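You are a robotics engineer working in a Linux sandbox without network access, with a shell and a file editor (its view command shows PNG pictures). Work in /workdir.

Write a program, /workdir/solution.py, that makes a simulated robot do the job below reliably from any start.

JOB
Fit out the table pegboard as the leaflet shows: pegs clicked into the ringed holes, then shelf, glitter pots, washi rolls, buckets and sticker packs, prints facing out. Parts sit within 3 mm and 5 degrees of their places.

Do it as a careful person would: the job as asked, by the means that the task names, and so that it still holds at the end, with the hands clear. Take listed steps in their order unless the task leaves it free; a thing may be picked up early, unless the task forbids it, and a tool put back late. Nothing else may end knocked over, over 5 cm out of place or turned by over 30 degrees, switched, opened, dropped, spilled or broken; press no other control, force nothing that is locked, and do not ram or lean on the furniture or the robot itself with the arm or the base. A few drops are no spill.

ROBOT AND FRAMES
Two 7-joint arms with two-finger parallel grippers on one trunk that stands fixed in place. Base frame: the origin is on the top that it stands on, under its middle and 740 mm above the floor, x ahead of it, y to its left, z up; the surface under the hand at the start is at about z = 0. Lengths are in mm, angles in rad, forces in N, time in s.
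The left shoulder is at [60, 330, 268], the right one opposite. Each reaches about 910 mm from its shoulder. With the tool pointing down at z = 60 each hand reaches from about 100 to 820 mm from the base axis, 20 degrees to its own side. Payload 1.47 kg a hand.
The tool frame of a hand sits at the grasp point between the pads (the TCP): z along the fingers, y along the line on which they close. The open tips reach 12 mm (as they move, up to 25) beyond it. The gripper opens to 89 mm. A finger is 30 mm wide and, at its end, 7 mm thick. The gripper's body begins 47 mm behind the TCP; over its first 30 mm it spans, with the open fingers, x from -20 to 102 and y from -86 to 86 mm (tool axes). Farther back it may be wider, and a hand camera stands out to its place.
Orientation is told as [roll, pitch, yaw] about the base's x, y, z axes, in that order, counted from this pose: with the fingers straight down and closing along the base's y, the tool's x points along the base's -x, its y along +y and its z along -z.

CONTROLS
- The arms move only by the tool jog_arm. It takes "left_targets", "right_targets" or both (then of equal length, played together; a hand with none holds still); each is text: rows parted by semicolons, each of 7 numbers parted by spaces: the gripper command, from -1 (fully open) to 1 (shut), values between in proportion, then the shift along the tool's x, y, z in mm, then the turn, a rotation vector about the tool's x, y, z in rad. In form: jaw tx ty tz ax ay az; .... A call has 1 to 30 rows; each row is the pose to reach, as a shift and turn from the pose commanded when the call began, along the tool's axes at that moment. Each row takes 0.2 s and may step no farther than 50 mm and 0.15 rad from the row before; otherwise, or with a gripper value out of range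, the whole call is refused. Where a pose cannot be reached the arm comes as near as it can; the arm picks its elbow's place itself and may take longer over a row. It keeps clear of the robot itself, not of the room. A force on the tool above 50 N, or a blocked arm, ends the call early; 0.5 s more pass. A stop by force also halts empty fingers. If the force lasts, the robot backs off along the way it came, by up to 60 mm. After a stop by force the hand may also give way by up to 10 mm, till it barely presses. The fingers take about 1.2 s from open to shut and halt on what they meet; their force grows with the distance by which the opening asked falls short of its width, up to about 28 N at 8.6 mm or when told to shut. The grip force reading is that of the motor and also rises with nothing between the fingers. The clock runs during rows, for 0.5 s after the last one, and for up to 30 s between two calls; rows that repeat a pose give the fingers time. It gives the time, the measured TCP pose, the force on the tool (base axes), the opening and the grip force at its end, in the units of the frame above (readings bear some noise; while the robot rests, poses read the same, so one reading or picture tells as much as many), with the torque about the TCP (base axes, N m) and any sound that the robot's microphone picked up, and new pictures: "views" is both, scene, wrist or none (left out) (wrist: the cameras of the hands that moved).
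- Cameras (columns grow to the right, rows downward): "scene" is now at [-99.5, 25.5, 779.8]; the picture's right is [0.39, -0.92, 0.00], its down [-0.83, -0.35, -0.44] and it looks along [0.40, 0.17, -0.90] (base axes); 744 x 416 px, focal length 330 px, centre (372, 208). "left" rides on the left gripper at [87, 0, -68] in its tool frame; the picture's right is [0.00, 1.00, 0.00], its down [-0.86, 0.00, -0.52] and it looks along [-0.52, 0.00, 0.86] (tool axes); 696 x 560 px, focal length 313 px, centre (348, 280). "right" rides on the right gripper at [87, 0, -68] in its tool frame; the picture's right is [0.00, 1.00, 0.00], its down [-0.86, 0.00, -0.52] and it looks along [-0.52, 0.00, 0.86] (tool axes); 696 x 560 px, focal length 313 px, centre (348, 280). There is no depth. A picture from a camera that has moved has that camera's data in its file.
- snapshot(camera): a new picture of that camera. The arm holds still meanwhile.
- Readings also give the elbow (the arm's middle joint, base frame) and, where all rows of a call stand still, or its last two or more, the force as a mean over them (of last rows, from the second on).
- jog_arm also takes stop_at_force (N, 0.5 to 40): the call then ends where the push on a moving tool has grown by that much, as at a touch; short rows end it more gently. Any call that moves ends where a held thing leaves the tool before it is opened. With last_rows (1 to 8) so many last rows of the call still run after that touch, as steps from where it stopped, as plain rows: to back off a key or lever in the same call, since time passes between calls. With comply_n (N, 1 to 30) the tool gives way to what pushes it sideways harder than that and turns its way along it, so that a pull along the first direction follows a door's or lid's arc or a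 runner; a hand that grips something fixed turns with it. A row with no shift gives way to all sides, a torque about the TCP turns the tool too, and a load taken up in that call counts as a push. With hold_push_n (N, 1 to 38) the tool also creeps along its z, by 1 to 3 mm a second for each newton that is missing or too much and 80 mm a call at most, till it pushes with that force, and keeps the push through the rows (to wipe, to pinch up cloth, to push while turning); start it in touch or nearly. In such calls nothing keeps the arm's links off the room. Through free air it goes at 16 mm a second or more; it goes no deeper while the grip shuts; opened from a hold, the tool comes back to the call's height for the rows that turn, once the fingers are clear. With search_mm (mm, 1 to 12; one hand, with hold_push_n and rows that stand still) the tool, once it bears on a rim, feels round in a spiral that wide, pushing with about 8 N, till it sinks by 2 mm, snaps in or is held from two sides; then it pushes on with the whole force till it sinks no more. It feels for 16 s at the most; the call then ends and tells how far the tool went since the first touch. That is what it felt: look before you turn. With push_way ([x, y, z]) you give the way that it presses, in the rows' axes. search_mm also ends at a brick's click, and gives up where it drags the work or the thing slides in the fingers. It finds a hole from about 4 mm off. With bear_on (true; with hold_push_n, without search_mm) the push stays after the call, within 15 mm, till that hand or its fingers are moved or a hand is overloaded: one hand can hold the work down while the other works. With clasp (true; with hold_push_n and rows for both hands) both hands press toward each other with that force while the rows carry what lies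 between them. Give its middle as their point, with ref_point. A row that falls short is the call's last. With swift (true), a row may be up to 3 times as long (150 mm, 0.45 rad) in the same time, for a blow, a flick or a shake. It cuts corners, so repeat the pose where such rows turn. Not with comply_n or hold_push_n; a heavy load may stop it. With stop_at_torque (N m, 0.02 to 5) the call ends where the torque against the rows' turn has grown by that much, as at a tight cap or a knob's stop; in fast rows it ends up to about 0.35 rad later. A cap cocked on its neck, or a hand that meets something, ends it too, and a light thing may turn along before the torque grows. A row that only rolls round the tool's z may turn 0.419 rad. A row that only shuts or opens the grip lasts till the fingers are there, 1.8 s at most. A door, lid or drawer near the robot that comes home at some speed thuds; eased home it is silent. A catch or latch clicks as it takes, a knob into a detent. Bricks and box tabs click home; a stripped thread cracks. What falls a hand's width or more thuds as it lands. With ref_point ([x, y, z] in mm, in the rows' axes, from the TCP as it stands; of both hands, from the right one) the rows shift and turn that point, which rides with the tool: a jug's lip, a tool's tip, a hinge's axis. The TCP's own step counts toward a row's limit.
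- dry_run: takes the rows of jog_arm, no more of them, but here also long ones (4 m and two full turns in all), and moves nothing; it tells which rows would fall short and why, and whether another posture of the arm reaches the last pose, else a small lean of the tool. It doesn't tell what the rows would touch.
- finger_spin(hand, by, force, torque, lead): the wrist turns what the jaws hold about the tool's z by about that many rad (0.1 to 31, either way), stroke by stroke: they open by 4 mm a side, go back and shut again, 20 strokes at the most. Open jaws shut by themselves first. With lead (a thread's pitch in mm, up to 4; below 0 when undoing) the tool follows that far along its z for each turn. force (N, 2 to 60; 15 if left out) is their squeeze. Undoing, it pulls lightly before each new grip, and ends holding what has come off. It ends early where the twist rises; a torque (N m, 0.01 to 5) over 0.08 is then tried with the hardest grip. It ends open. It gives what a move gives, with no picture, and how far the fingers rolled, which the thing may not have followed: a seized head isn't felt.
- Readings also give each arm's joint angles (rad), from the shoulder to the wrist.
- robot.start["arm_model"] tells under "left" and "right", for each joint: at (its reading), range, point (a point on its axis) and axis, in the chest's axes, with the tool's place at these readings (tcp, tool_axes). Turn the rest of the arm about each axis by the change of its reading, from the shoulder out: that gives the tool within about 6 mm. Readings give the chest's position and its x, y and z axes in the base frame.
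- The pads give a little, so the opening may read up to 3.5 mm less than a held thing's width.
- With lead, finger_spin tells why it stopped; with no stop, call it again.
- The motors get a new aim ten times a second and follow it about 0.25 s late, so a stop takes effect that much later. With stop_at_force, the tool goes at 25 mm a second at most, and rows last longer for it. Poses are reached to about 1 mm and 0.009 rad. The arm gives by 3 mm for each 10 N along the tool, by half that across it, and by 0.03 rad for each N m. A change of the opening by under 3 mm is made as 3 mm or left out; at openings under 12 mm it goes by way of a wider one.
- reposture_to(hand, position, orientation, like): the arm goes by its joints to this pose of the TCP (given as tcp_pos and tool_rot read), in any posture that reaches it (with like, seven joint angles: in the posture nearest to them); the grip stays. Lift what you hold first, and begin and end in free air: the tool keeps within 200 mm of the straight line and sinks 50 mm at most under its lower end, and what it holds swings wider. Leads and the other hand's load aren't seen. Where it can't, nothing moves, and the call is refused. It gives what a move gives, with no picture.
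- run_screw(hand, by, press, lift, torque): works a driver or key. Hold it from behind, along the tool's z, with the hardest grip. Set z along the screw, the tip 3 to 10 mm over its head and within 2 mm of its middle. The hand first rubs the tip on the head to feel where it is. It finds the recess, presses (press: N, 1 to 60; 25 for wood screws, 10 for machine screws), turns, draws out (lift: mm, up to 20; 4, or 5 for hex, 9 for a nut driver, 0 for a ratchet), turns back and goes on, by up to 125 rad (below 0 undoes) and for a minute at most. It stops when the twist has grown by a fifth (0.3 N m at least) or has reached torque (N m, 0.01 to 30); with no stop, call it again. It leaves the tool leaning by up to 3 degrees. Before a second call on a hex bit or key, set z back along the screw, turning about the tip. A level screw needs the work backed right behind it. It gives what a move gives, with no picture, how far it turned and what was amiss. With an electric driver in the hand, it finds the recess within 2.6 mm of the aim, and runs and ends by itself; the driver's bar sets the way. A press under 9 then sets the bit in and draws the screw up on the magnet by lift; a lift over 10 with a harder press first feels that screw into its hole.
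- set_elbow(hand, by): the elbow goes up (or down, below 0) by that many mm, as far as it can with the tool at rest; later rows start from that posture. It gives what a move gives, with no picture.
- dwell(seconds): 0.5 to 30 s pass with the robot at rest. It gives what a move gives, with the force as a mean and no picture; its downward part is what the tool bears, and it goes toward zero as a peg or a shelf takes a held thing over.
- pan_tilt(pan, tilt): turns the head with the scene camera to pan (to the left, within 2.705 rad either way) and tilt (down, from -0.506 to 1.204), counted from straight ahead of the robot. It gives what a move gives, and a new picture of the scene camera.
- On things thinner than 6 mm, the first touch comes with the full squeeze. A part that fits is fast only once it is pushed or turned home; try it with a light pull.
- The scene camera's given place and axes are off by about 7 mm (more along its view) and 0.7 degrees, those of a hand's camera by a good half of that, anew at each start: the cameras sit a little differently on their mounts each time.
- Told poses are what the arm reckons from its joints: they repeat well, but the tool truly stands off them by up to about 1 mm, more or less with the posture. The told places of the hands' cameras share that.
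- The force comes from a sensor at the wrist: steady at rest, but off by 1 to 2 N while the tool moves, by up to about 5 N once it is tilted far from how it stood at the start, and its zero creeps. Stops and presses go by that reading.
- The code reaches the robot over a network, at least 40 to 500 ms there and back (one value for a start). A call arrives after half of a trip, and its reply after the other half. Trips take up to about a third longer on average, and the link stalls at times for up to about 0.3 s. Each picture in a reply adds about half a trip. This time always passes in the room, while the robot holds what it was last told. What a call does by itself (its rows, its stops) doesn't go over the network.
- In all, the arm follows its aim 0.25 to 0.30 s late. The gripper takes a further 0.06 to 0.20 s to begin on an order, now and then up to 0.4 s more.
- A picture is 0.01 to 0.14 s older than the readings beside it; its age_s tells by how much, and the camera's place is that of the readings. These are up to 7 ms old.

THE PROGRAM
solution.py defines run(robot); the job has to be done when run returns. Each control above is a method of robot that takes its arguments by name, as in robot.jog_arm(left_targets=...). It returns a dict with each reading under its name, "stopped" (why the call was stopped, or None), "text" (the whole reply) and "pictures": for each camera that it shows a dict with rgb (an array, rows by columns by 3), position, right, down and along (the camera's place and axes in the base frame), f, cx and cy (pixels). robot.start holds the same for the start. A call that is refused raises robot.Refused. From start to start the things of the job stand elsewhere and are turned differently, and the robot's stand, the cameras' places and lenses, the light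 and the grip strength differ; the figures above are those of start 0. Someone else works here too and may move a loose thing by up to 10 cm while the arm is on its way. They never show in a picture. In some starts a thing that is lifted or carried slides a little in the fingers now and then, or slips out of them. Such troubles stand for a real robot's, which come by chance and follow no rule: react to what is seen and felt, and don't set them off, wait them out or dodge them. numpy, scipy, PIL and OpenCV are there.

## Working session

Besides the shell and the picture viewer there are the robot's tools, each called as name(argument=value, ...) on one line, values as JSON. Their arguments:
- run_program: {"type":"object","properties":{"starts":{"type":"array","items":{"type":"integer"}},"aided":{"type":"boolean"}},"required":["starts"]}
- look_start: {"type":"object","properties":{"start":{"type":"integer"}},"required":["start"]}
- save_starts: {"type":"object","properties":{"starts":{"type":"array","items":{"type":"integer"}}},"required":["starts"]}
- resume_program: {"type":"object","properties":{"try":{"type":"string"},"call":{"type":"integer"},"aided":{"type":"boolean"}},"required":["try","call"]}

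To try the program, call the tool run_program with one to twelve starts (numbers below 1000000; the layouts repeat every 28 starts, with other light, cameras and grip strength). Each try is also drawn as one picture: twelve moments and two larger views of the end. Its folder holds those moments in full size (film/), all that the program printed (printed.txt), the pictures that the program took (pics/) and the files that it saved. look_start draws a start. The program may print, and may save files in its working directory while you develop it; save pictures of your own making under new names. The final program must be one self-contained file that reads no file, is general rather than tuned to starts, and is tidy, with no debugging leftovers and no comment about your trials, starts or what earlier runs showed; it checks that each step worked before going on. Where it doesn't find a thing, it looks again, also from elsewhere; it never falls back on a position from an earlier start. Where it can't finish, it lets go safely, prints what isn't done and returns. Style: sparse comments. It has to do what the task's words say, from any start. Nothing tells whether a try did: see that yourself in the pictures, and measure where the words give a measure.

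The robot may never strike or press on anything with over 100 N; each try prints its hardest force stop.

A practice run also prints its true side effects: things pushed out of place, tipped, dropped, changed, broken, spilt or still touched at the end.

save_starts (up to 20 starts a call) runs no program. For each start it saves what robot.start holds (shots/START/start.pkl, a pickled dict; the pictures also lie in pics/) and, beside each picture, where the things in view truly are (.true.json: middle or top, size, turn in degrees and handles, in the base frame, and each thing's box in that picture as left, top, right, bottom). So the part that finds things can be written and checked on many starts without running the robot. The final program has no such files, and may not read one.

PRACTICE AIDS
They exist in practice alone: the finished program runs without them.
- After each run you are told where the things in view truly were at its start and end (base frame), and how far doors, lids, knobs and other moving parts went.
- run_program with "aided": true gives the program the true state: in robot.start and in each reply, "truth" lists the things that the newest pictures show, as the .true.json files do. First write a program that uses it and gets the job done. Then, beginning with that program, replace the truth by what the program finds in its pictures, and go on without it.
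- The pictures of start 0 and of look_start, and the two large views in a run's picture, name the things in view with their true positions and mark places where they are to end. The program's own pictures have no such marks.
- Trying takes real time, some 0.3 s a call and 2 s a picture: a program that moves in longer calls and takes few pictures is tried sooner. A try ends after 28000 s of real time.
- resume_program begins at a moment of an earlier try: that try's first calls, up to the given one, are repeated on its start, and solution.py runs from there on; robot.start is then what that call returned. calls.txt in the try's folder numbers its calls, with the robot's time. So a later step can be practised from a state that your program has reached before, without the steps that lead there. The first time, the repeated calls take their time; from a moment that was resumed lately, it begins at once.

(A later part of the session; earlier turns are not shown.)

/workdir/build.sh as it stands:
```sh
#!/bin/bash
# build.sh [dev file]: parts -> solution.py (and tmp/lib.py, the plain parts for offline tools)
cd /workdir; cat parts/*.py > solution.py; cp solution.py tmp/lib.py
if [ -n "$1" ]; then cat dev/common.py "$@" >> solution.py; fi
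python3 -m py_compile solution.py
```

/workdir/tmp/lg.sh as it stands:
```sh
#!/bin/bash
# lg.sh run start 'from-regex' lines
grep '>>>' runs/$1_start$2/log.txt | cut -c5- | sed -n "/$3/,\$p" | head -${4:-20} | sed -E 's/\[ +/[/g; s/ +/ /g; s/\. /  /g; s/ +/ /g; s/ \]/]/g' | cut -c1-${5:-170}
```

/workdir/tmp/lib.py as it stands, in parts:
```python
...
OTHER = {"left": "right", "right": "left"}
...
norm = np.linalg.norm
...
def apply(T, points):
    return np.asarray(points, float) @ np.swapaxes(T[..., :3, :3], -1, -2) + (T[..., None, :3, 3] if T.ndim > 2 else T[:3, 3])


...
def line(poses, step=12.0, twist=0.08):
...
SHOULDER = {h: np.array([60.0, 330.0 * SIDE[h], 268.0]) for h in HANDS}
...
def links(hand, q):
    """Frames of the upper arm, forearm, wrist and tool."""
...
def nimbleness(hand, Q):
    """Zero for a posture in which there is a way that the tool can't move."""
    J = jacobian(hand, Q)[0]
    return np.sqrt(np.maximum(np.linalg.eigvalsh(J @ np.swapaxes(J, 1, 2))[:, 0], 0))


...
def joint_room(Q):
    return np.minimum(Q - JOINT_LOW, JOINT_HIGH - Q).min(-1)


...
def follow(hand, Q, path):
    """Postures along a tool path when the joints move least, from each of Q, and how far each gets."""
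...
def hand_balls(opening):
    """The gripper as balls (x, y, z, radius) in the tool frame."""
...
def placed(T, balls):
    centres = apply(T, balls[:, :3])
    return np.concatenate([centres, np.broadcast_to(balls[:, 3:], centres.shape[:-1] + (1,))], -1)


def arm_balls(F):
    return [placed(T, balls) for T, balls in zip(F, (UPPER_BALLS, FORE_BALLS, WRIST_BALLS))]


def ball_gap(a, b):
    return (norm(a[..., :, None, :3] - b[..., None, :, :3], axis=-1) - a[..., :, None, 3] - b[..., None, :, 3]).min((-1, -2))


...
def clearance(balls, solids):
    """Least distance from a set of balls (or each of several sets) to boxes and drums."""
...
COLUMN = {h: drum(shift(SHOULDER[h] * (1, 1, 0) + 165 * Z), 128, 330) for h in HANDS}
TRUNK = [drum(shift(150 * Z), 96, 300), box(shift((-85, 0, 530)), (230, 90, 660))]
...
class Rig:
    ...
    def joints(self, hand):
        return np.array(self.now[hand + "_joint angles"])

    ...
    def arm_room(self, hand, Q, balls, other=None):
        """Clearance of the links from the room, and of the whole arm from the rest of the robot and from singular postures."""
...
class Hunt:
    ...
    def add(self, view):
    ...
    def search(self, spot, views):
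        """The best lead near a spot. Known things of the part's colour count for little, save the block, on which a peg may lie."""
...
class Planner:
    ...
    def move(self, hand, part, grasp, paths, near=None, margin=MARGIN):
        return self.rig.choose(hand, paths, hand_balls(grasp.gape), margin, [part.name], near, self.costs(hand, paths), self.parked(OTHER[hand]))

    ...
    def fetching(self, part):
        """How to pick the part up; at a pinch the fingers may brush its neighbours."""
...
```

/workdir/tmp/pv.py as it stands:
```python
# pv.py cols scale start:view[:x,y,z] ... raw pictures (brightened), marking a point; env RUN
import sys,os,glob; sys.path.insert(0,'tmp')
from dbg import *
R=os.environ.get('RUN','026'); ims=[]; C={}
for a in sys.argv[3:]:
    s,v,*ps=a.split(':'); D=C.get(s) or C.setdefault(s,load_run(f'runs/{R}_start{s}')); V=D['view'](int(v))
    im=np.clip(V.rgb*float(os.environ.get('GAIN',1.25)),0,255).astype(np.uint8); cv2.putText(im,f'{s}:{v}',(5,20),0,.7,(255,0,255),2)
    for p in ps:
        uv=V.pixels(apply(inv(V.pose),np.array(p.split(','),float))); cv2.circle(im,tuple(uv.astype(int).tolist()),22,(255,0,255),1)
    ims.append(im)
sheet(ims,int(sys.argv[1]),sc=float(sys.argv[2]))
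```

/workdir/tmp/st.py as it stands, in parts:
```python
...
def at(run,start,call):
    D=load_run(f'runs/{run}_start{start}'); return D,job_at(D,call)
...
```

```bash
cd /workdir && export OMP_NUM_THREADS=1 && ./build.sh && cat > tmp/c1.py <<'E'
from st import *
D,job=at('027',141,835); p=job.P['star pack']; rig=job.rig
plan=job.planner.fetching(p); print(plan.hand,plan.move.first,plan.move.last, plan.move.path[:,:3,3])
s=D['shots'][127]; rig.now=dict(s['now']); h=plan.hand; print(rig.joints(h),rig.joints(OTHER[h]))
balls=hand_balls(plan.grasp.gape)
for q in (plan.move.first,rig.joints(h)):
    track,ok=follow(h,q[None],line(list(plan.move.path),20)); print(ok[0].astype(int),rig.arm_room(h,track[0],balls),joint_room(track[0]),nimbleness(h,track[0]))
E
timeout 300 python3 tmp/c1.py; grep -E '^#(83[5-9]|84[0-9]) ' runs/027_start141/log.txt | cut -c1-250 | grep -v 'dwell\|snap' | sed 's/.*t=//'
```

```text
left [-1.48 -0.5   2.34  2.13 -0.46  0.9   2.16] [-1.55 -0.51  2.31  2.19 -0.51  0.78  2.12] [[436.22  56.62  82.04]
 [466.39  96.73  26.3 ]
 [466.39  96.73  71.3 ]]
[-1.32 -0.59  2.16  2.15 -0.3   0.84  2.04] [-1.08 -0.15 -0.2   1.55 -0.03  1.7   0.07]
[1 1 1 1 1 1 1 1] [39.41 35.68 32.38 29.85 28.41 33.14 38.78 45.24] [0.71 0.71 0.7  0.7  0.69 0.71 0.73 0.75] [0.15 0.16 0.16 0.16 0.16 0.16 0.15 0.15]
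[1 1 1 1 1 1 1 1] [11.75  7.    2.9  -0.11 -1.61  2.73  8.02 14.15] [0.81 0.8  0.78 0.77 0.76 0.76 0.76 0.76] [0.15 0.15 0.15 0.16 0.16 0.16 0.15 0.14]
1938.7 [] l:[453.0, 151.4, 145.6] F[0.8, 0.4, -0.7] w71.8 q[-0.782, -0.508, 1.241, 2.566, 0.997, 0.581, 2.323]
1941.3 [] l:[389.4, 106.3, 84.2] F[0.5, 0.1, -0.7] w71.8 q[-0.988, -0.578, 1.67, 2.412, 0.538, 0.815, 2.18]
#838 reposture_to {'hand': 'left', 'position': [388.7774385659759, 106.29152052871578, 83.68841146930623], 'orientation': [0.12885461009021448, 0.15384295646173296, -1.2291965560140468], 'like': [-1.0077535607301775, -0.44368124722743013, 1.695902845
1944.5 [] l:[402.0, 87.0, 91.1] F[0.3, 0.4, -0.6] w71.8 q[-1.1, -0.592, 1.869, 2.265, 0.145, 0.883, 2.04]
#840 reposture_to {'hand': 'left', 'position': [402.0613238596882, 87.73244484370768, 91.32323286143992], 'orientation': [0.10027396829742807, 0.477910101058443, -1.7469964344464426], 'like': [-1.2360957018060865, -0.4231556694050575, 2.0173776217029
1947.2 [] l:[423.5, 72.1, 87.2] F[0.9, 0.2, -0.9] w71.8 q[-1.223, -0.597, 2.039, 2.196, -0.112, 0.857, 2.032]
#842 reposture_to {'hand': 'left', 'position': [423.20298815258695, 72.0310409980884, 87.02542095230686], 'orientation': [0.062413778073770576, 0.6426921631407168, -2.014297945572663], 'like': [-1.3841236035600486, -0.4694423959267001, 2.213945492559
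1950.0 [] l:[436.2, 56.9, 82.1] F[0.6, 0.0, -0.8] w71.8 q[-1.318, -0.593, 2.164, 2.155, -0.3, 0.84, 2.039]
1953.3 [] l:[372.1, 105.5, 82.3] F[0.6, 0.2, -0.8] w71.8 q[-1.037, -0.387, 1.983, 2.424, -0.468, 0.84, 2.22]
1956.6 [] l:[436.2, 56.5, 81.7] F[0.4, -0.2, -0.4] w71.8 q[-1.325, -0.59, 2.173, 2.152, -0.305, 0.845, 2.046]
```

```bash
cd /workdir && export OMP_NUM_THREADS=1 && cat > tmp/c2.py <<'E'
from st import *
import glob,re
for f in sorted(glob.glob('runs/02[4-7]*/log.txt')):
    last={}
    for l in open(f):
        for m in re.finditer(r'([lr]):\[[^]]*\] F\[[^]]*\] w([\d.]+) q(\[[^]]*\])',l): last[m[1]]=(float(m[2]),np.array(eval(m[3])))
        if 'out of reach' in l:
            h='left' if 'left hand out' in l else 'right'; w,q=last[h[0]]; o=OTHER[h]; 
            F=links(h,q); up,fo,wr=arm_balls(F); tool=placed(F[3],hand_balls(w))
            ob=np.vstack(arm_balls(links(o,last[o[0]][1]))) if o[0] in last else up+1e4
            r=lambda x:round(float(x))
            print(f[5:17],l.split()[0],re.search(r'\(row \d+: ([^;)]*)',l)[1][:32],F[3][:3,3].round(),'trunk',[r(clearance(b,TRUNK)) for b in (fo,wr,tool)],'col',[r(clearance(b,[COLUMN[h]])) for b in (fo[2:],wr,tool)],'upper',[r(ball_gap(b,up)) for b in (wr,tool)],'fore',r(ball_gap(tool,fo[:4])),'other',r(ball_gap(np.vstack([fo,wr,tool]),ob)),'jr',joint_room(q).round(2))
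E
timeout 300 python3 tmp/c2.py | tail -40
```

```text
024_start75/ #738 the arm would meet the robot's b [106. 208.  35.] trunk [200, 200, 200] col [102, 57, 14] upper [86, 130] fore 80 other 361 jr 0.2
024_start75/ #759 the arm would meet the robot's b [106. 208.  41.] trunk [200, 200, 200] col [103, 58, 15] upper [86, 127] fore 80 other 361 jr 0.21
024_start75/ #760 the arm would meet the robot's b [106. 208.  41.] trunk [200, 200, 200] col [103, 58, 15] upper [86, 127] fore 80 other 360 jr 0.21
025_start100 #664 the arm would meet the other arm [439. 251. 360.] trunk [200, 200, 200] col [200, 200, 200] upper [253, 330] fore 113 other 21 jr 1.31
025_start89/ #399 the arm would meet the robot's b [205. 421. 109.] trunk [200, 200, 200] col [93, 58, 25] upper [84, 109] fore 77 other 430 jr 0.13
025_start98/ #728 the arm would meet the other arm [435. 196. 368.] trunk [200, 200, 200] col [200, 200, 200] upper [252, 335] fore 115 other 32 jr 1.41
026_start115 #391 the arm would meet the robot's b [521. 197. 241.] trunk [200, 200, 200] col [126, 200, 200] upper [208, 294] fore 108 other 63 jr 0.36
026_start115 #840 the arm would meet the other arm [382. 243. 504.] trunk [75, 200, 200] col [200, 200, 200] upper [255, 296] fore 106 other 19 jr 0.92
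026_start115 #841 the arm would meet the other arm [383. 243. 503.] trunk [76, 200, 200] col [200, 200, 200] upper [255, 296] fore 106 other 19 jr 0.92
026_start119 #176 the arm would meet the robot's b [ 189. -292.   40.] trunk [200, 200, 200] col [200, 42, 16] upper [70, 128] fore 90 other 533 jr 0.15
026_start119 #184 the arm would meet the robot's b [ 189. -267.  115.] trunk [95, 200, 200] col [105, 63, 22] upper [89, 102] fore 69 other 367 jr 0.04
026_start119 #185 the arm would meet the robot's b [ 188. -267.  115.] trunk [95, 200, 200] col [105, 63, 22] upper [89, 101] fore 69 other 367 jr 0.04
026_start133 #417 the arm would meet the robot's b [215. 285.  75.] trunk [200, 200, 200] col [84, 50, 16] upper [74, 118] fore 85 other 381 jr 0.07
026_start133 #418 the arm would meet the robot's b [214. 286.  75.] trunk [200, 200, 200] col [84, 49, 15] upper [74, 118] fore 85 other 381 jr 0.07
027_start152 #256 the arm would meet the robot's b [212. 327.  38.] trunk [200, 200, 200] col [127, 74, 19] upper [102, 139] fore 80 other 577 jr 0.28
027_start155 #465 the arm would meet the robot's b [159. 199. 219.] trunk [200, 57, 75] col [200, 200, 58] upper [186, 75] fore 40 other 205 jr 0.48
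027_start155 #481 the arm would meet the robot's b [171. 202.  96.] trunk [200, 200, 200] col [200, 62, 22] upper [85, 112] fore 76 other 481 jr 0.22
027_start155 #482 the arm would meet the robot's b [171. 202.  96.] trunk [200, 200, 200] col [200, 62, 22] upper [85, 112] fore 76 other 481 jr 0.22
027_start155 #490 the arm would meet the robot's b [184. 206.  95.] trunk [200, 200, 200] col [200, 67, 31] upper [85, 110] fore 68 other 451 jr 0.13
027_start155 #491 the arm would meet the robot's b [184. 206.  95.] trunk [200, 200, 200] col [200, 67, 31] upper [85, 110] fore 68 other 451 jr 0.13
027_start155 #494 the arm would meet the robot's b [184. 206.  95.] trunk [200, 200, 200] col [200, 67, 31] upper [85, 110] fore 68 other 451 jr 0.13
027_start155 #497 the arm would meet the robot's b [184. 206.  95.] trunk [200, 200, 200] col [200, 67, 31] upper [85, 110] fore 68 other 451 jr 0.13
027_start155 #513 the arm would meet the robot's b [171. 203. 102.] trunk [200, 200, 200] col [200, 61, 25] upper [84, 110] fore 76 other 477 jr 0.22
027_start155 #514 the arm would meet the robot's b [171. 203. 102.] trunk [200, 200, 200] col [200, 61, 25] upper [84, 110] fore 76 other 477 jr 0.22
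027_start155 #527 the arm would meet the robot's b [167. 179. 116.] trunk [200, 200, 200] col [200, 64, 39] upper [86, 115] fore 76 other 447 jr 0.23
027_start155 #528 the arm would meet the robot's b [167. 180. 116.] trunk [200, 200, 200] col [200, 64, 39] upper [86, 115] fore 76 other 447 jr 0.23
027_start155 #531 the arm would meet the robot's b [167. 180. 116.] trunk [200, 200, 200] col [200, 64, 39] upper [86, 115] fore 76 other 447 jr 0.23
027_start155 #532 the arm would meet the robot's b [167. 180. 116.] trunk [200, 200, 200] col [200, 64, 39] upper [86, 115] fore 76 other 447 jr 0.23
027_start155 #546 the arm would meet the robot's b [152. 187.  82.] trunk [200, 200, 200] col [84, 56, 29] upper [78, 118] fore 82 other 391 jr 0.19
027_start155 #547 the arm would meet the robot's b [148. 183.  64.] trunk [200, 200, 200] col [89, 56, 32] upper [78, 129] fore 89 other 412 jr 0.01
027_start155 #1127 the arm would meet the other arm [483. 128. 210.] trunk [200, 200, 200] col [200, 200, 200] upper [254, 324] fore 111 other 73 jr 0.85
027_start155 #1128 the arm would meet the other arm [483. 128. 210.] trunk [200, 200, 200] col [200, 200, 200] upper [254, 324] fore 111 other 73 jr 0.85
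027_start161 #761 the arm would meet the other arm [483. -15. 110.] trunk [200, 200, 200] col [200, 200, 200] upper [252, 331] fore 120 other 110 jr 0.04
027_start161 #762 the arm would meet the other arm [483. -15. 110.] trunk [200, 200, 200] col [200, 200, 200] upper [252, 331] fore 120 other 109 jr 0.04
027_start165 #806 the arm would meet the other arm [417. 116. 342.] trunk [200, 200, 200] col [200, 200, 200] upper [253, 242] fore 81 other 25 jr 1.17
```

```bash
cd /workdir && export OMP_NUM_THREADS=1 && cat > tmp/c2.py <<'E'
from st import *
import glob,re
seen=set(); ok=[]
def feats(h,q):
    F=links(h,q); P=apply(F[3],[(0,0,z) for z in (0,-50,-100,-150,-200,-247)]+[(92,0,-78)])
    return norm(P[:,:2]-SHOULDER[h][:2],axis=1).round(),P[[0,5],2].round(),norm(P[[0,3,5],:2],axis=1).round()
for f in sorted(glob.glob('runs/02[4-7]*/log.txt')):
    for l in open(f):
        for m in re.finditer(r'([lr]):\[[^]]*\] F\[[^]]*\] w([\d.]+) q(\[[^]]*\])',l):
            h='left' if m[1]=='l' else 'right'; q=np.array(eval(m[3]))
            if "robot's body" in l:
                k=tuple((q*8).round())
                if k not in seen: seen.add(k); print(f[5:17],l.split()[0],*feats(h,q),re.search(r'short by [^)]*',l)[0])
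            elif 'out of reach' not in l:
                d=feats(h,q)
                if d[1][1]<400: ok.append(np.r_[d[0],d[1]])
ok=np.array(ok); print(len(ok)); 
for i in range(7): print(i,np.sort(np.unique(ok[:,i]))[:8])
E
timeout 500 python3 tmp/c2.py | tail -40
```

```text
024_start75/ #738 [130. 139. 151. 164. 179. 194. 206.] [ 35. 260.] [234. 265. 291.] short by 7.0 mm and 0.0 rad
024_start75/ #759 [130. 140. 151. 165. 180. 194. 119.] [ 41. 266.] [234. 265. 291.] short by 9.0 mm and 0.0 rad
025_start89/ #399 [171. 170. 170. 171. 174. 177. 190.] [109. 346.] [468. 442. 427.] short by 8.0 mm and 0.0 rad
026_start115 #391 [480. 442. 407. 376. 348. 326. 489.] [241. 291.] [557. 410. 315.] short by 0.0 mm and 0.0 rad
026_start119 #176 [135. 140. 146. 152. 159. 165. 209.] [ 40. 282.] [348. 378. 397.] short by 6.0 mm and 0.0 rad
026_start119 #184 [143. 151. 160. 171. 182. 194. 137.] [115. 348.] [327. 287. 263.] short by 4.0 mm and 0.07 rad
026_start133 #417 [161. 160. 161. 162. 166. 170. 177.] [ 75. 310.] [357. 312. 283.] short by 10.0 mm and 0.0 rad
027_start152 #256 [152. 158. 167. 180. 196. 214. 151.] [ 38. 246.] [390. 464. 514.] short by 5.0 mm and 0.0 rad
027_start155 #465 [164. 201. 241. 283. 326. 366. 204.] [219. 326.] [255. 169. 157.] short by 9.0 mm and 0.017 rad
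027_start155 #481 [169. 166. 167. 171. 179. 190. 172.] [ 96. 309.] [265. 341. 391.] short by 6.0 mm and 0.035 rad
027_start155 #490 [175. 173. 174. 177. 183. 191. 165.] [ 95. 318.] [277. 341. 382.] short by 4.0 mm and 0.105 rad
027_start155 #513 [169. 166. 167. 171. 178. 188. 161.] [102. 319.] [265. 337. 383.] short by 5.0 mm and 0.087 rad
027_start155 #527 [184. 177. 174. 175. 179. 187. 148.] [116. 325.] [245. 324. 375.] short by 2.0 mm and 0.052 rad
027_start155 #546 [170. 168. 168. 170. 172. 176. 159.] [ 82. 318.] [241. 286. 314.] short by 12.0 mm and 0.0 rad
027_start155 #547 [172. 170. 169. 169. 171. 174. 156.] [ 64. 299.] [235. 279. 308.] short by 10.0 mm and 0.0 rad
12874
0 [108. 109. 110. 124. 125. 126. 127. 128.]
1 [127. 128. 137. 138. 139. 140. 141. 142.]
2 [144. 145. 146. 147. 148. 151. 152. 153.]
3 [141. 147. 152. 153. 154. 155. 156. 160.]
4 [145. 153. 154. 156. 159. 162. 163. 164.]
5 [153. 156. 157. 160. 163. 165. 166. 167.]
6 [ 99. 101. 102. 103. 104. 105. 106. 107.]
```

```bash
cd /workdir && export OMP_NUM_THREADS=1 && for s in 147 150 152; do tmp/lg.sh 027 $s 'DROP shelf' 7 150; done; tmp/lg.sh 027 165 'DROP peg 7' 4 150;  tmp/lg.sh 027 165 'DROP teal roll' 4 150; tmp/lg.sh 027 147 'DROP teal roll' 6 150
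```

```text
 DROP shelf #293 at [357 100 185.] hung False
 SEEK shelf #293 fallen True near [357.18 100.35 185.47]
 find gold pot v47l,48l False L0.44 [394 58.2 28.1 0.3 0.1 0.9] was [394 58 28.] est-true [-5 -38.8 5.1] yaw -61 tilt 83
 search [383 88.] v47l,48l 0.66 [400 96 23.] est-true [1.2 -1 -0.5] yaw -61 tilt 83
 search [379 32.] v47l,48l 0.43 [360 55 23.] est-true [-38.6 -41.6 -0.2] yaw -61 tilt 83
 search [331 60.] v47l,48l 0.47 [360 56 20.] est-true [-38.9 -41.4 -3.2] yaw -61 tilt 83
 search [355 116.] v47l,48l 0.54 [351 73 43.] est-true [12.4 -29.3 -7.6] yaw -72 tilt 127
 DROP shelf #344 at [483 369 268.] hung False
 SEEK shelf #344 fallen True near [483.41 368.65 267.67]
 search [477 385.] v51l,52l 0.49 [479 459 58.] est-true [-54.7 63.4 -36.1] yaw 0 tilt 109
 search [505 393.] v51l,52l 0.50 [481 429 49.] est-true [-53.3 32.7 -45.3] yaw 0 tilt 109
 search [565 417.] v51l,52l 0.46 [509 453 26.] est-true [-25.3 57.2 -68] yaw 0 tilt 109
 search [513 449.] v51l,52l 0.53 [487 469 38.] est-true [-46.6 72.7 -55.5] yaw 0 tilt 109
 search [509 385.] v51l,52l,53l 0.44 [469 411 44.] est-true [-65 14.9 -50.5] yaw 0 tilt 109
 DROP shelf #301 at [482 271 267.] hung False
 SEEK shelf #301 fallen True near [482.19 271.1 266.88]
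 find blue pot v46l,47l False L0.32 [496.1 260.8 22.2 -0.1 0 -0.9] was [496 261 22.] est-true [-14.9 5.8 0.2] yaw -19 tilt 0
 search [509 266.] v46l,47l 0.39 [506 247 22.] est-true [-4.6 -8.5 -0.4] yaw -19 tilt 0
 search [429 283.] v46l,47l 0.52 [474 354 18.] est-true [-26.2 85.6 -49.8] yaw 115 tilt 142
 search [469 334.] v46l,47l 0.57 [454 361 45.] est-true [-46.3 92.6 -22.7] yaw 115 tilt 142
 search [449 282.] v46l,47l 0.54 [452 349 41.] est-true [-48 80.8 -27.1] yaw 115 tilt 142
 DROP peg 7 #214 at [451 199 240.] hung False
 SEEK peg 7 #214 fallen True near [450.85 199.48 239.54]
 search [445 198.] v36l,37l 0.22 [393 270 7.] -
 search [364 452.] v36l,37l 0.54 [368 391 31.] -
 DROP teal roll #580 at [441 199 100.] hung False
 SEEK teal roll #580 fallen True near [441.32 198.65 100.46]
 search [441 198.] v113l,114l 0.18 [489 203 18.] est-true [-150.9 -84.3 -3.8] yaw 19 tilt 90
 !trouble no place to look from look
 DROP teal roll #661 at [437 -50 101.] hung False
 SEEK teal roll #661 fallen True near [437.46 -49.57 101.26]
 search [439 -48.] v121r,122r 0.28 [428 23 36.] est-true [-18.3 359.8 14.7] yaw -90 tilt 90
 search [447 -328.] v121r,122r 0.59 [442 -324 27.] est-true [-3.8 12.9 5.9] yaw -90 tilt 90
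 search [327 -360.] v121r,122r 0.40 [290 -394 93.] est-true [-156.4 -56.8 71.8] yaw -90 tilt 90
 review dot pack v124r,125r moved [-0 3 -1.] est-true [-0.7 1.1 0.5] yaw -90 tilt 7
```

```bash
cd /workdir && export OMP_NUM_THREADS=1 && RUN=027 python3 tmp/pv.py 3 0.72 147:47:339,102,51 147:48 150:51 150:52 152:46 152:47 147:124:446,-337,21 147:125:446,-337,21 165:113:640,287,22
```

```text
(no output)
```

View /workdir/tmp/m0.png

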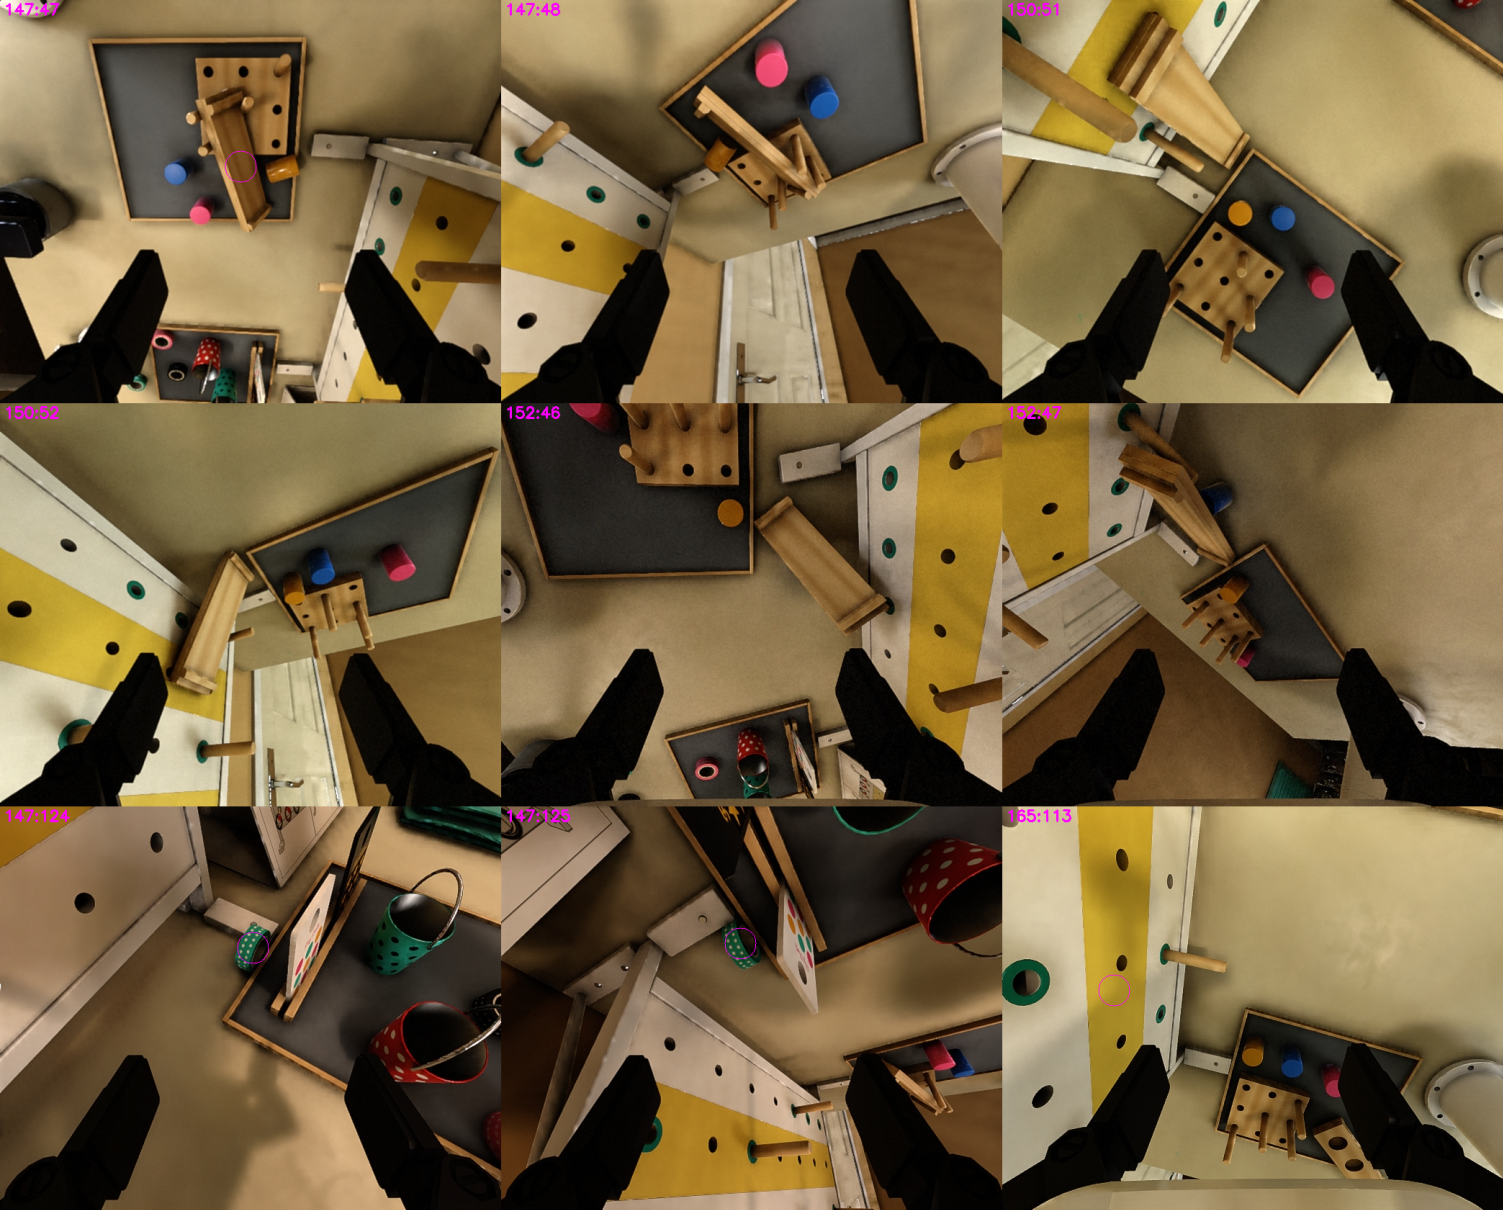

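```bash
cd /workdir && tmp/lg.sh 027 152 'slide teal roll' 44 175 | grep -v search | head -30
```

```text
slide teal roll t2098 #667 left cost 0.2 from [440 240 14.] by [-14 -21 0.] tool z [0 0.72 -0.69] est-true [-0.7 -0.2 0.9] yaw -3 tilt 164
 SEEK teal roll #675 fallen True near [426.41 219.01 13.92]
 find blue pot v121l,122l False L0.26 [496.1 260.8 22.2 -0.1 0 -0.9] was [496 261 22.] est-true [-14.9 5.8 0.2] yaw -19 tilt 0
 find blue pot v123l,124l False L0.49 [496.1 260.8 22.2 -0.1 0 -0.9] was [496 261 22.] est-true [-14.9 5.8 0.2] yaw -19 tilt 0
 verify True [422.2 224.4 7.5 -0 -0 68.1]
 hunt cpu 18 t 41 found True
pick teal roll t2163 #689 left cost 2.7 g3
 confirm v125l,126l True L0.87 moved [0.3 0.3 -0] est-true [-0.5 0.7 -0.5] yaw 6 tilt 180
 find blue pot v125l,126l False L0.56 [496.1 260.8 22.2 -0.1 0 -0.9] was [496 261 22.] est-true [-14.9 5.8 0.2] yaw -19 tilt 0
 place t2198 #703 cost 1.3
 measure v127l,128r L0.73 slide [0.8 0.1 0.1 -0 0.1 0] arm [0 -0.6 -0.2] w 44.1 est-true [0.7 1.4 -0] yaw -84 tilt 90
 feel stopped #713 stopped in row 5 (left hand): the force on the tool changed by as much [-26.5 -1.9 2.3] [-2 -1.1 0]
 feel stopped #715 stopped in row 5 (left hand): the force on the tool changed by as much [-28.4 -1.9 2] [-1.8 -0.9 0]
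 feel stopped #717 stopped in row 5 (left hand): the force on the tool changed by as much [-26.6 0.2 0.9] [-1.4 -0.1 -0.5]
 feel stopped #719 stopped in row 5 (left hand): the force on the tool changed by as much [-27.2 -0.3 1.8] [-1.6 -0.4 0]
 feel stopped #721 stopped in row 5 (left hand): the force on the tool changed by as much [-29.1 0.9 1.8] [-0.9 0.3 -0.8]
 !trouble it does not go over the peg back_out
 place t2244 #724 cost 0.5
 measure v129l,130r L0.71 slide [-1.2 -0.2 -0.7 0.2 -24.6 -0.1] arm [0.4 -0.2 -0.1] w 44.1 est-true [-0.1 0.4 -0.4] yaw 86 tilt 95
 place t2280 #737 cost 4.1
 measure v131l,132r L0.65 slide [-0.1 -0.2 -0.3 0.2 0.1 0] arm [0.3 -0.4 0.1] w 44.1 est-true [0.2 0.9 -0.5] yaw -103 tilt 89
 feel stopped #754 stopped in row 5 (left hand): the force on the tool changed by as much [-27.8 -0.9 2] [-2.4 -0.7 0.4]
 feel stopped #756 stopped in row 5 (left hand): the force on the tool changed by as much [-28.4 -2.2 1.9] [-2.6 -2.8 1.4]
 feel stopped #758 stopped in row 5 (left hand): the force on the tool changed by as much [-30 4.2 0.2] [-2.2 0.3 -1]
 feel stopped #760 stopped in row 5 (left hand): the force on the tool changed by as much [-27.4 -1.2 1.6] [-1.9 -1.6 0.3]
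 feel stopped #762 stopped in row 5 (left hand): the force on the tool changed by as much [-28.3 -0.7 3] [-1.1 -1.6 1.7]
 !trouble it does not go over the peg back_out
 place t2340 #765 cost 3.6
 measure v133l,134r L0.78 slide [-0.8 0.2 -0.9 0.1 -17.3 -0.1] arm [0.1 -0.4 0.2] w 43.3 est-true [0.1 0 -0] yaw -78 tilt 89
 place t2374 #780 cost 1.4
```

```bash
cd /workdir && cat parts/50_sight.py
```

```text
# ---------------------------------------------------------------- seeing

# hue and its tolerance in degrees, saturation range, brightness range (white is 1)
COLOURS = {
    "white": (0, 360, 0.0, 0.25, 0.5, 9), "dark": (0, 360, 0.0, 1.1, 0.0, 0.5), "yellow": (48, 14, 0.5, 1.1, 0.4, 9),
    "teal": (165, 30, 0.3, 1.1, 0.07, 9), "wood": (32, 8, 0.28, 0.82, 0.16, 9), "core": (0, 360, 0.0, 0.38, 0.4, 9),
    "gold": (37, 11, 0.76, 1.1, 0.14, 9), "pink": (340, 16, 0.3, 1.1, 0.14, 9), "blue": (220, 18, 0.5, 1.1, 0.1, 9),
    "black": (0, 360, 0.0, 1.1, 0.0, 0.22), "red": (3, 13, 0.5, 1.1, 0.09, 9), "vivid": (0, 360, 0.5, 1.1, 0.2, 9),
}
CELL = 4


def within(value, low, high, soft):
    return np.clip(np.minimum(value - low, high - value) / soft + 1, 0, 1)


def sample(image, uv):
    flat = (uv.reshape(-1, 2) - 0.5).astype(np.float32)
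    flat = np.vstack([flat, np.zeros((-len(flat) % 1024 + 1024, 2), np.float32)]).reshape(-1, 1024, 2)
    values = cv2.remap(image, flat, None, cv2.INTER_LINEAR, borderMode=cv2.BORDER_REPLICATE)
    return values.reshape((-1,) + image.shape[2:])[:uv.size // 2].reshape(uv.shape[:-1] + image.shape[2:])


class View:
    """One picture with the pose of its camera, and what of it the robot hides."""

    def __init__(self, picture, camera, mount, white, body):
        self.camera = camera
        self.told = frame(picture["position"], picture["along"], np.array(picture["right"], float))
        self.pose = self.told @ mount
        self.f, self.centre = picture["f"], np.array([picture["cx"], picture["cy"]], float)
        self.rgb = np.asarray(picture["rgb"])[..., :3]
        self.size = np.array(self.rgb.shape[1::-1])
        smooth = cv2.GaussianBlur(self.rgb.astype(np.float32), (0, 0), 0.7)
        self.slopes = [cv2.Sobel(smooth, cv2.CV_32F, i, 1 - i, ksize=3, scale=0.125) for i in (1, 0)]
        self.level = cv2.GaussianBlur(smooth.max(2), (0, 0), 2.0) + 30
        self.grain = self.grain_of(0.8, 0.03)
        self.balance(white)
        self.body_depth = self.depth_of(placed(inv(self.pose), body))
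        if camera in HANDS:
            self.body_depth[int(0.89 * len(self.body_depth)):] = 0

    def grain_of(self, blur, faint):
        """The direction of the edges, as a doubled angle, times how clear they are."""
        gx, gy = (g / self.level[..., None] for g in self.slopes)
        xx, xy, yy = (cv2.GaussianBlur((a * b).sum(2), (0, 0), blur) for a, b in ((gx, gx), (gx, gy), (gy, gy)))
        return np.dstack([xx - yy, 2 * xy]) / (xx + yy + faint ** 2)[..., None]

    def softened(self):
        view = copy.copy(self)
        view.grain = self.grain_of(2.6, 0.025)
        return view

    def sketch(self):
        """A light copy that serves to match outlines only."""
        view = copy.copy(self)
        del view.rgb, view.slopes, view.level, view.hsv, view.tints
        return view

    def apart_from(self, colour, solids):
        """A copy in which a colour counts for less where the solids show."""
        view, depth = copy.copy(self), cast(self.pose[:3, 3], self.rays(2) @ self.pose[:3, :3].T, solids, 0.5)
        view.tints = {**self.tints, colour: self.tint(colour) * (1 - 0.5 * cv2.resize(np.float32(depth < 1e3), tuple(self.size)))}
        return view

    def rays(self, cell):
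        u, v = np.meshgrid(*(np.arange(0, n, cell) + cell / 2 for n in self.size))
        return unit(np.dstack([(u - self.centre[0]) / self.f, (v - self.centre[1]) / self.f, np.ones_like(u)]))

    def balance(self, white=None):
        smooth = cv2.GaussianBlur(self.rgb.astype(np.float32), (0, 0), 0.8)
        if white is None:
            least = smooth.min(2)
            white = np.median(smooth[(least > np.percentile(least, 75)) & (least <= np.percentile(least, 92))], 0)
        self.hsv = cv2.cvtColor(smooth / np.float32(white), cv2.COLOR_RGB2HSV)
        contrast = self.level / cv2.blur(self.level, (41, 41))
        self.tints = {"dim": within(contrast, 0, 0.9, 0.12), "light": within(contrast, 1.05, 9, 0.12)}

    def depth_of(self, balls):
        rays = self.rays(CELL).astype(np.float32)
        balls = balls[(balls[:, 2] > -balls[:, 3] / 2) & (norm(balls[:, :3], axis=1) > balls[:, 3] + 22)].astype(np.float32)
        along = rays @ balls[:, :3].T
        hit = ((balls[:, :3] ** 2).sum(1) - along ** 2 < (balls[:, 3] + 1.5) ** 2) & (along > 0)
        return np.where(hit, along - 25, 1e4).min(2, initial=1e4)

    def tint(self, name):
        if name not in self.tints:
            hue, spread, pale, deep, dim, bright = COLOURS[name]
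            h, s, v = np.moveaxis(self.hsv, 2, 0)
            self.tints[name] = (within(wrap(h - hue, 360), -spread, spread, 8) * within(s, pale, deep, 0.1)
                                * within(np.sqrt(v), np.sqrt(dim), np.sqrt(bright), 0.1)).astype(np.float32)
        return self.tints[name]

    def pixels(self, points):
        return self.centre + self.f * points[..., :2] / np.maximum(points[..., 2:], 1)

    def shows(self, points, uv):
        """Whether points (camera frame) are in the picture and not behind the robot."""
        cell = (np.clip(uv, 0, self.size - 1) / CELL).astype(int)
        inside = (uv > 4).all(-1) & (uv < self.size - 4).all(-1) & (points[..., 2] > 20)
        return inside & (norm(points, axis=-1) < self.body_depth[cell[..., 1], cell[..., 0]])

    def sees(self, points):
        points = apply(inv(self.pose), points)
        return self.shows(points, self.pixels(points))

    def covered(self, points, solids):
        """Whether solids lie between points (base frame) and the camera."""
        to_eye = self.pose[:3, 3] - points
        return cast(points + 6 * unit(to_eye), unit(to_eye), solids) < norm(to_eye, axis=-1) - 31

    def trace(self, shape, T):
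        """The outline of a shape at poses T (camera frame): its points, pixels, normals and what is in sight."""
        local, tangents, facing = shape.outline(-np.einsum("nji,nj->ni", T[:, :3, :3], T[:, :3, 3]))
        points = apply(T, local)
        uv = self.pixels(points)
        way = unit(self.pixels(points + tangents @ np.swapaxes(T[:, :3, :3], 1, 2)) - uv)
        return local, points, uv, way[..., ::-1] * (1, -1), facing & self.shows(points, uv)

    def outline_match(self, shape, poses, solids=()):
        _, points, uv, normal, seen = self.trace(shape, inv(self.pose) @ poses)
        if solids:
            seen &= ~self.covered(apply(self.pose, points), solids)
        grain = sample(self.grain, uv)
        match = grain[..., 0] * (normal[..., 0] ** 2 - normal[..., 1] ** 2) + 2 * grain[..., 1] * normal.prod(-1)
        return np.array([(np.maximum(match, 0) ** 2 * seen).mean(1), seen.mean(1)])

    def colour_match(self, shape, colour, poses, solids=()):
        """For each of the shape's colours, how much of it is right and how much is in sight."""
        T, sums = inv(self.pose) @ poses, []
        for label, rows in shape.patches.items():
            name, points = label.split()[0], apply(T, rows[:, :3])
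            uv = self.pixels(points)
            seen = self.shows(points, uv) & (np.einsum("nij,pj,npi->np", T[:, :3, :3], rows[:, 3:], unit(points), optimize=True) < -0.25)
            if solids:
                seen &= ~self.covered(apply(self.pose, points), solids)
            match = sample(self.tint(colour if name in ("own", "other") else name), uv)
            sums.append([((1 - match if name == "other" else match) * seen).mean(1), seen.mean(1)])
        return np.array(sums)

    def edge_offsets(self, uv, normal, reach):
        """How far along each normal the likeliest edge lies (pixels), and how clear it is."""
        steps = np.linspace(-1, 1, 21)
        way = normal[..., ::-1] * (1, -1)
        at = uv[:, None, None] + (normal * reach[:, None])[:, None, None] * steps[:, None, None] + way[:, None, None] * [[-1.3], [0], [1.3]]
        slope = sum(sample(g, at).mean(2) * normal[:, i, None, None] for i, g in enumerate(self.slopes))
        slope = norm(slope, axis=2)
        strength = slope / sample(self.level, uv)[:, None]
        strength = strength / (strength + 0.03)
        peaks = (slope[:, 1:-1] >= slope[:, :-2]) & (slope[:, 1:-1] > slope[:, 2:])
        merit = peaks * strength[:, 1:-1] ** 2 * np.exp(-steps[1:-1] ** 2)
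        n, k = np.arange(len(uv)), merit.argmax(1) + 1
        before, top, after = slope[n, k - 1], slope[n, k], slope[n, k + 1]
        fraction = np.clip(0.5 * (before - after) / (before - 2 * top + after - 1e-9), -0.5, 0.5)
        return (steps[k] + fraction * 0.1) * reach, strength[n, k] ** 2 * peaks.any(1)


def nudge(x):
    return shift(x[:3]) @ turn(x[3:])


def adjust(sights, sigma, reaches, solids=(), start=0.0):
    """Values x, spread by sigma about zero, that lay outlines on edges. A sight is (view, shape, x -> pose in the camera)."""
    sigma = np.array(sigma, float)
    x, hidden = start / sigma, {}
    for reach in reaches:
        rows = []
        for n, (view, shape, place) in enumerate(sights):
            T = place(x * sigma)
            local, points, uv, normal, seen = (v[0] for v in view.trace(shape, T[None]))
            if n not in hidden:
                hidden[n] = view.covered(apply(view.pose, points), solids)
            local, points, uv, normal = (v[seen & ~hidden[n]] for v in (local, points, uv, normal))
            if len(uv) < 4:
                continue
            span = np.maximum(reach * view.f / points[:, 2], 2.0)
            offset, clear = view.edge_offsets(uv, normal, span)
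            slopes = [((view.pixels(apply(place((x + d) * sigma), local)) - uv) * normal).sum(1) * 100 for d in np.eye(len(x)) / 100]
            rows.append(np.column_stack([offset, clear * min(1, 120 / len(uv)), span, *slopes]))
        if not rows:
            break
        rows = np.vstack(rows)
        offset, clear, span, J = *rows[:, :3].T, rows[:, 3:]
        step = 0 * x
        for scale in (0.6, 0.4, 0.3, 0.25):
            weight = clear / (1 + ((offset - J @ step) / (scale * span)) ** 2) ** 2
            step = np.linalg.solve(J.T * weight @ J + np.eye(len(x)), J.T * weight @ offset - x)
        x = x + step
    return x * sigma


def fit(shape, pose, views, sigma, axes=np.eye(4), reaches=(5, 3, 1.5, 0.8, 0.8), solids=(), start=None):
    """The pose near the given one that suits the views best; sigma is its spread along and about the given axes."""
    pivot = shift(pose[:3, 3] - axes[:3, 3]) @ axes

    def changed(x):
        return pivot @ nudge(x) @ inv(pivot) @ pose

    sights = [(view, shape, lambda x, view=view: inv(view.pose) @ changed(x)) for view in views]
    first = np.eye(4) if start is None else inv(pivot) @ start @ inv(pose) @ pivot
    return changed(adjust(sights, sigma, reaches, solids, np.r_[first[:3, 3], rotvec_of(first)]))


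def colour_scores(shape, colour, poses, views, solids=()):
    right, seen = np.swapaxes(sum(view.colour_match(shape, colour, poses, solids) for view in views), 0, 1)
    unseen = np.array([[0.7 if isinstance(shape, Kind) and label != "own" else 0.33] for label in shape.patches])
    return (right + 0.03 * unseen) / (seen + 0.03)


def outline_score(shape, poses, views, solids=()):
    right, seen = sum(view.outline_match(shape, poses, solids) for view in views)
    return right / (seen + 0.04)


def likeness(shape, colour, poses, views, outline=True, solids=()):
    """How well a thing at each pose explains the views, by its colours and its outline: 0 to 1."""
    scores = []
    for some in np.array_split(poses, len(poses) // 4000 + 1):
        score = colour_scores(shape, colour, some, views, solids).prod(0) ** (1 / len(shape.patches))
        scores.append(np.sqrt(score * outline_score(shape, some, views, solids)) if outline else score)
    return np.concatenate(scores)


def swivelled(shape, pose, views, solids, span=30):
    """The pose, for a bucket with its turn read from the handle."""
    if shape is not BUCKET:
        return pose
    poses = pose @ np.array([turn(Z * a * DEG) for a in range(-span, span + 1)])
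    pose = poses[outline_score(HANDLE, poses, views, solids).argmax()]
    return fit(BUCKET, pose, views, (1, 1, 1, 0.01, 0.01, 0.04), pose, (1.2, 0.8, 0.8), solids)


def jitter(poses, sigma, copies, random, axes=np.eye(4)):
    poses = np.repeat(poses, copies, 0)
    noise = random.normal(0, 1, (len(poses), 6)) * sigma
    noise[::copies] = 0
    poses[:, :3, 3] += noise[:, :3] @ axes[:3, :3].T
    poses[:, :3, :3] = Rotation.from_rotvec(noise[:, 3:] @ axes[:3, :3].T).as_matrix() @ poses[:, :3, :3]
    return poses


def locate(shape, colour, seeds, views, sigma, solids=(), count=1):
    """The likeliest poses near any of the seeds, as (likeness, pose), best first."""
    random, sigma = np.random.default_rng(0), np.array(sigma, float)
    poses = seeds[np.argsort(-likeness(shape, colour, seeds, views, False))[:900]]
    for keep, scale in ((150, 0.6), (60, 0.3), (200, 0)):
        poses = poses[np.argsort(-likeness(shape, colour, poses, views))[:keep]]
        if scale:
            poses = jitter(poses, sigma * scale, 6, random)
    found = []
    while len(poses) and len(found) < count:
        pose = fit(shape, poses[0], views, sigma, reaches=(3, 2, 1.2, 0.8, 0.8), solids=solids)
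        found.append((likeness(shape, colour, pose[None], views, True, solids)[0], pose))
        apart = norm(apply(poses, shape.edges[::7, :3]).mean(1) - apply(poses[0], shape.edges[::7, :3]).mean(0), axis=1)
        poses = poses[apart > 8]
    return sorted(found, key=lambda f: -f[0])


def relocate(shape, colour, pose, views, sigma, axes=np.eye(4), solids=(), count=900):
    """(likeness, pose) of a thing that is thought to be at pose, give or take sigma."""
    seeds = jitter(pose[None], np.array(sigma), count, np.random.default_rng(0), axes)
    starts = seeds[np.argsort(-likeness(shape, colour, seeds, views))[:4]]
    poses = np.array([fit(shape, pose, views, sigma, axes, reaches, solids, start)
                      for start, reaches in [(pose, (4, 2.5, 1.5, 0.8, 0.8))] + [(T, (2, 1.2, 0.8, 0.8)) for T in starts]])
    scores = [likeness(shape, colour, T[None], views, True, solids)[0] for T in poses]
    return max(scores), swivelled(shape, poses[np.argmax(scores)], views, solids)


def retrace(kind, colour, pose, views, spreads, axes, solids):
    """The pose of a thing that may have moved by any of the spreads; the farther, the better the views must bear it out."""
    random, poses = np.random.default_rng(0), []
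    for sigma in spreads:
        seeds = jitter(pose[None], sigma, 1200, random, axes)
        for start in (pose, *seeds[np.argsort(-likeness(kind, colour, seeds, views))[:3]]):
            poses.append(kind.aligned(fit(kind, pose, views, sigma, axes, (2, 1.2, 0.8, 0.8), solids, start), pose))

    def merit(T):
        colours = 0.3 + 0.7 * colour_scores(kind, colour, T[None], views, solids).mean()
        distance, angle = gap(T, pose)
        return np.sqrt(colours * outline_score(kind, T[None], views, solids)[0]) - (0.015 if len(views) > 1 else 0.045) * np.log1p((distance ** 2 + (angle / DEG) ** 2) / 2.25)

    best = max(poses, key=merit)
    return swivelled(kind, best, views, solids, 12) if merit(best) > 0.38 else pose


def spread_over(xs, ys, zs, yaws, rest=np.eye(4)):
    grid = np.array(list(itertools.product(xs, ys, zs)), float).reshape(-1, 3)
    poses = np.tile(np.array([turn(Z * yaw) @ rest for yaw in yaws]), (len(grid), 1, 1))
    poses[:, :3, 3] += np.repeat(grid, len(yaws), 0)
    return poses
```

```bash
cd /workdir && tmp/lg.sh 027 155 'DROP star pack' 24 165; echo; tmp/lg.sh 027 161 'DROP star pack' 60 165 | grep -v '^ search' | head -30
```

```text
 DROP star pack #637 at [441 -38 182.] hung False
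 SEEK star pack #637 fallen True near [440.56 -38.48 182.05]
 search [440 -39.] v90l,91l 0.58 [451 -56 25.] est-true [8.5 -36.6 -44.3] yaw -88 tilt 7
 search [556 29.] v90l,91l 0.61 [552 35 41.] est-true [108.8 53.8 -28.4] yaw -88 tilt 7
 search [612 33.] v90l,91l 0.00
 search [357 350.] v90l,91l 0.55 [341 336 25.] est-true [-102.5 355 -44] yaw -88 tilt 7
 search [552 35.] v92l,93l 0.00
 verify False None
 search [451 -56.] v94l,95l 0.65 [472 -90 34.] est-true [29.4 -71.3 -35.4] yaw -88 tilt 7
 verify True [472.4 -90.3 33.6 -58 -88.4 -86.1]
 hunt cpu 18 t 52 found True
pick star pack t1601 #656 left cost 5.6 p160
 confirm v96l,97l True L0.47 moved [-1.4 4.2 -0.5] est-true [28 -67.1 -35.8] yaw -88 tilt 7
 !trouble the fingers missed it fail
 SEEK star pack #671 fallen True near [470.96 -86.05 33.16]
 search [472 -87.] v98l,99l 0.56 [466 -87 36.] est-true [22.5 -68.4 -33.2] yaw -88 tilt 7
 search [464 -79.] v98l,99l 0.60 [474 -65 43.] est-true [31.3 -46.3 -26.5] yaw -88 tilt 7
 search [396 -34.] v98l,99l 0.52 [452 -51 67.] est-true [8.6 -32.3 -1.7] yaw -88 tilt 7
 search [240 42.] v98l,99l 0.54 [237 -13 45.] est-true [-205.9 6.5 -24.2] yaw -88 tilt 7
 search [474 -65.] v100l,101l 0.55 [459 -52 43.] est-true [16.5 -33.2 -25.8] yaw -88 tilt 7
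 verify True [459.5 -52.2 43.2 -25 114.7 115.7]
 hunt cpu 14 t 45 found True
pick star pack t1679 #688 left cost 8.1 p81
 confirm v102l,103l False L0.40 moved [0 0 0.] est-true [16.5 -33.2 -25.8] yaw -88 tilt 7

 DROP star pack #465 at [468 -104 246.] hung False
 SEEK star pack #465 fallen True near [467.53 -104.01 245.86]
 verify True [451.2 -213.6 51.3 4.7 -8.3 89.1]
 hunt cpu 37 t 108 found True
pick star pack t1347 #506 right cost 3.2 g11
 confirm v89r,90r False L0.40 moved [0 0 0.] est-true [2.2 -205.6 20.3] yaw 11 tilt 90
 SEEK star pack #515 fallen True near [451.24 -213.59 51.26]
 verify True [480.6 -240 53.1 0.7 -2.2 89.8]
 hunt cpu 13 t 31 found True
 !trouble it was not where it had been pick
pick star pack t1405 #530 right cost 3.0 g3
 confirm v95r,96r False L0.41 moved [0 0 0.] est-true [31.6 -232 22.1] yaw 11 tilt 90
 SEEK star pack #541 fallen True near [480.64 -240 53.06]
 verify True [447.7 -282.5 46.3 -85.3 -96.1 -59.7]
 hunt cpu 15 t 37 found True
 !trouble it was not where it had been pick
pick star pack t1463 #557 right cost 5.8 p165
 confirm v101r,102r False L0.40 moved [0 0 0.] est-true [-1.3 -274.5 15.3] yaw 11 tilt 90
 SEEK star pack #566 fallen True near [447.73 -282.47 46.28]
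 review dot pack v105r,106r moved [-9 4 2.] est-true [-1.8 0.3 3.2] yaw -90 tilt 7
 verify True [470.5 -194.9 57.9 17.1 5.2 -91.9]
 hunt cpu 14 t 36 found True
 !trouble it was not where it had been pick
pick star pack t1519 #584 right cost 3.8 g5
 confirm v107r,108r False L0.37 moved [0 0 0.] est-true [21.5 -186.9 26.9] yaw 11 tilt 90
 SEEK star pack #592 fallen True near [470.5 -194.9 57.9]
 verify True [367.5 -91.7 33.9 -34.3 79.7 -31.8]
 hunt cpu 11 t 37 found True
 !trouble it was not where it had been pick
```

```bash
cd /workdir && export OMP_NUM_THREADS=1 && tmp/lg.sh 027 161 'DROP star pack' 9 165; RUN=027 python3 tmp/pv.py 3 0.72 155:90:443,-19,69 155:91:443,-19,69 155:94:443,-19,69:472,-90,34 161:83:449,-8,31 161:84:449,-8,31 161:87:451,-213,51
```

```text
 DROP star pack #465 at [468 -104 246.] hung False
 SEEK star pack #465 fallen True near [467.53 -104.01 245.86]
 search [468 -115.] v83r,84r 0.38 [464 -196 46.] est-true [14.5 -188.2 15.5] yaw 11 tilt 90
 search [456 -23.] v83r,84r 0.49 [443 -8 53.] est-true [-6.4 -0.4 21.9] yaw 11 tilt 90
 search [448 33.] v83r,84r 0.46 [445 -6 37.] est-true [-4.3 1.6 6.2] yaw 11 tilt 90
 search [132 70.] v83r,84r 0.38 [51 82 33.] est-true [-397.9 89.7 2] yaw 11 tilt 90
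 search [456 -23.] v83r,84r,85r 0.49 [443 -14 51.] est-true [-5.7 -6.2 20.3] yaw 11 tilt 90
 search [468 -167.] v83r,84r,85r 0.46 [472 -194 51.] est-true [22.8 -186.2 19.8] yaw 11 tilt 90
 search [456 -79.] v83r,84r,85r 0.46 [448 4 43.] est-true [-1.5 11.6 12.3] yaw 11 tilt 90
```

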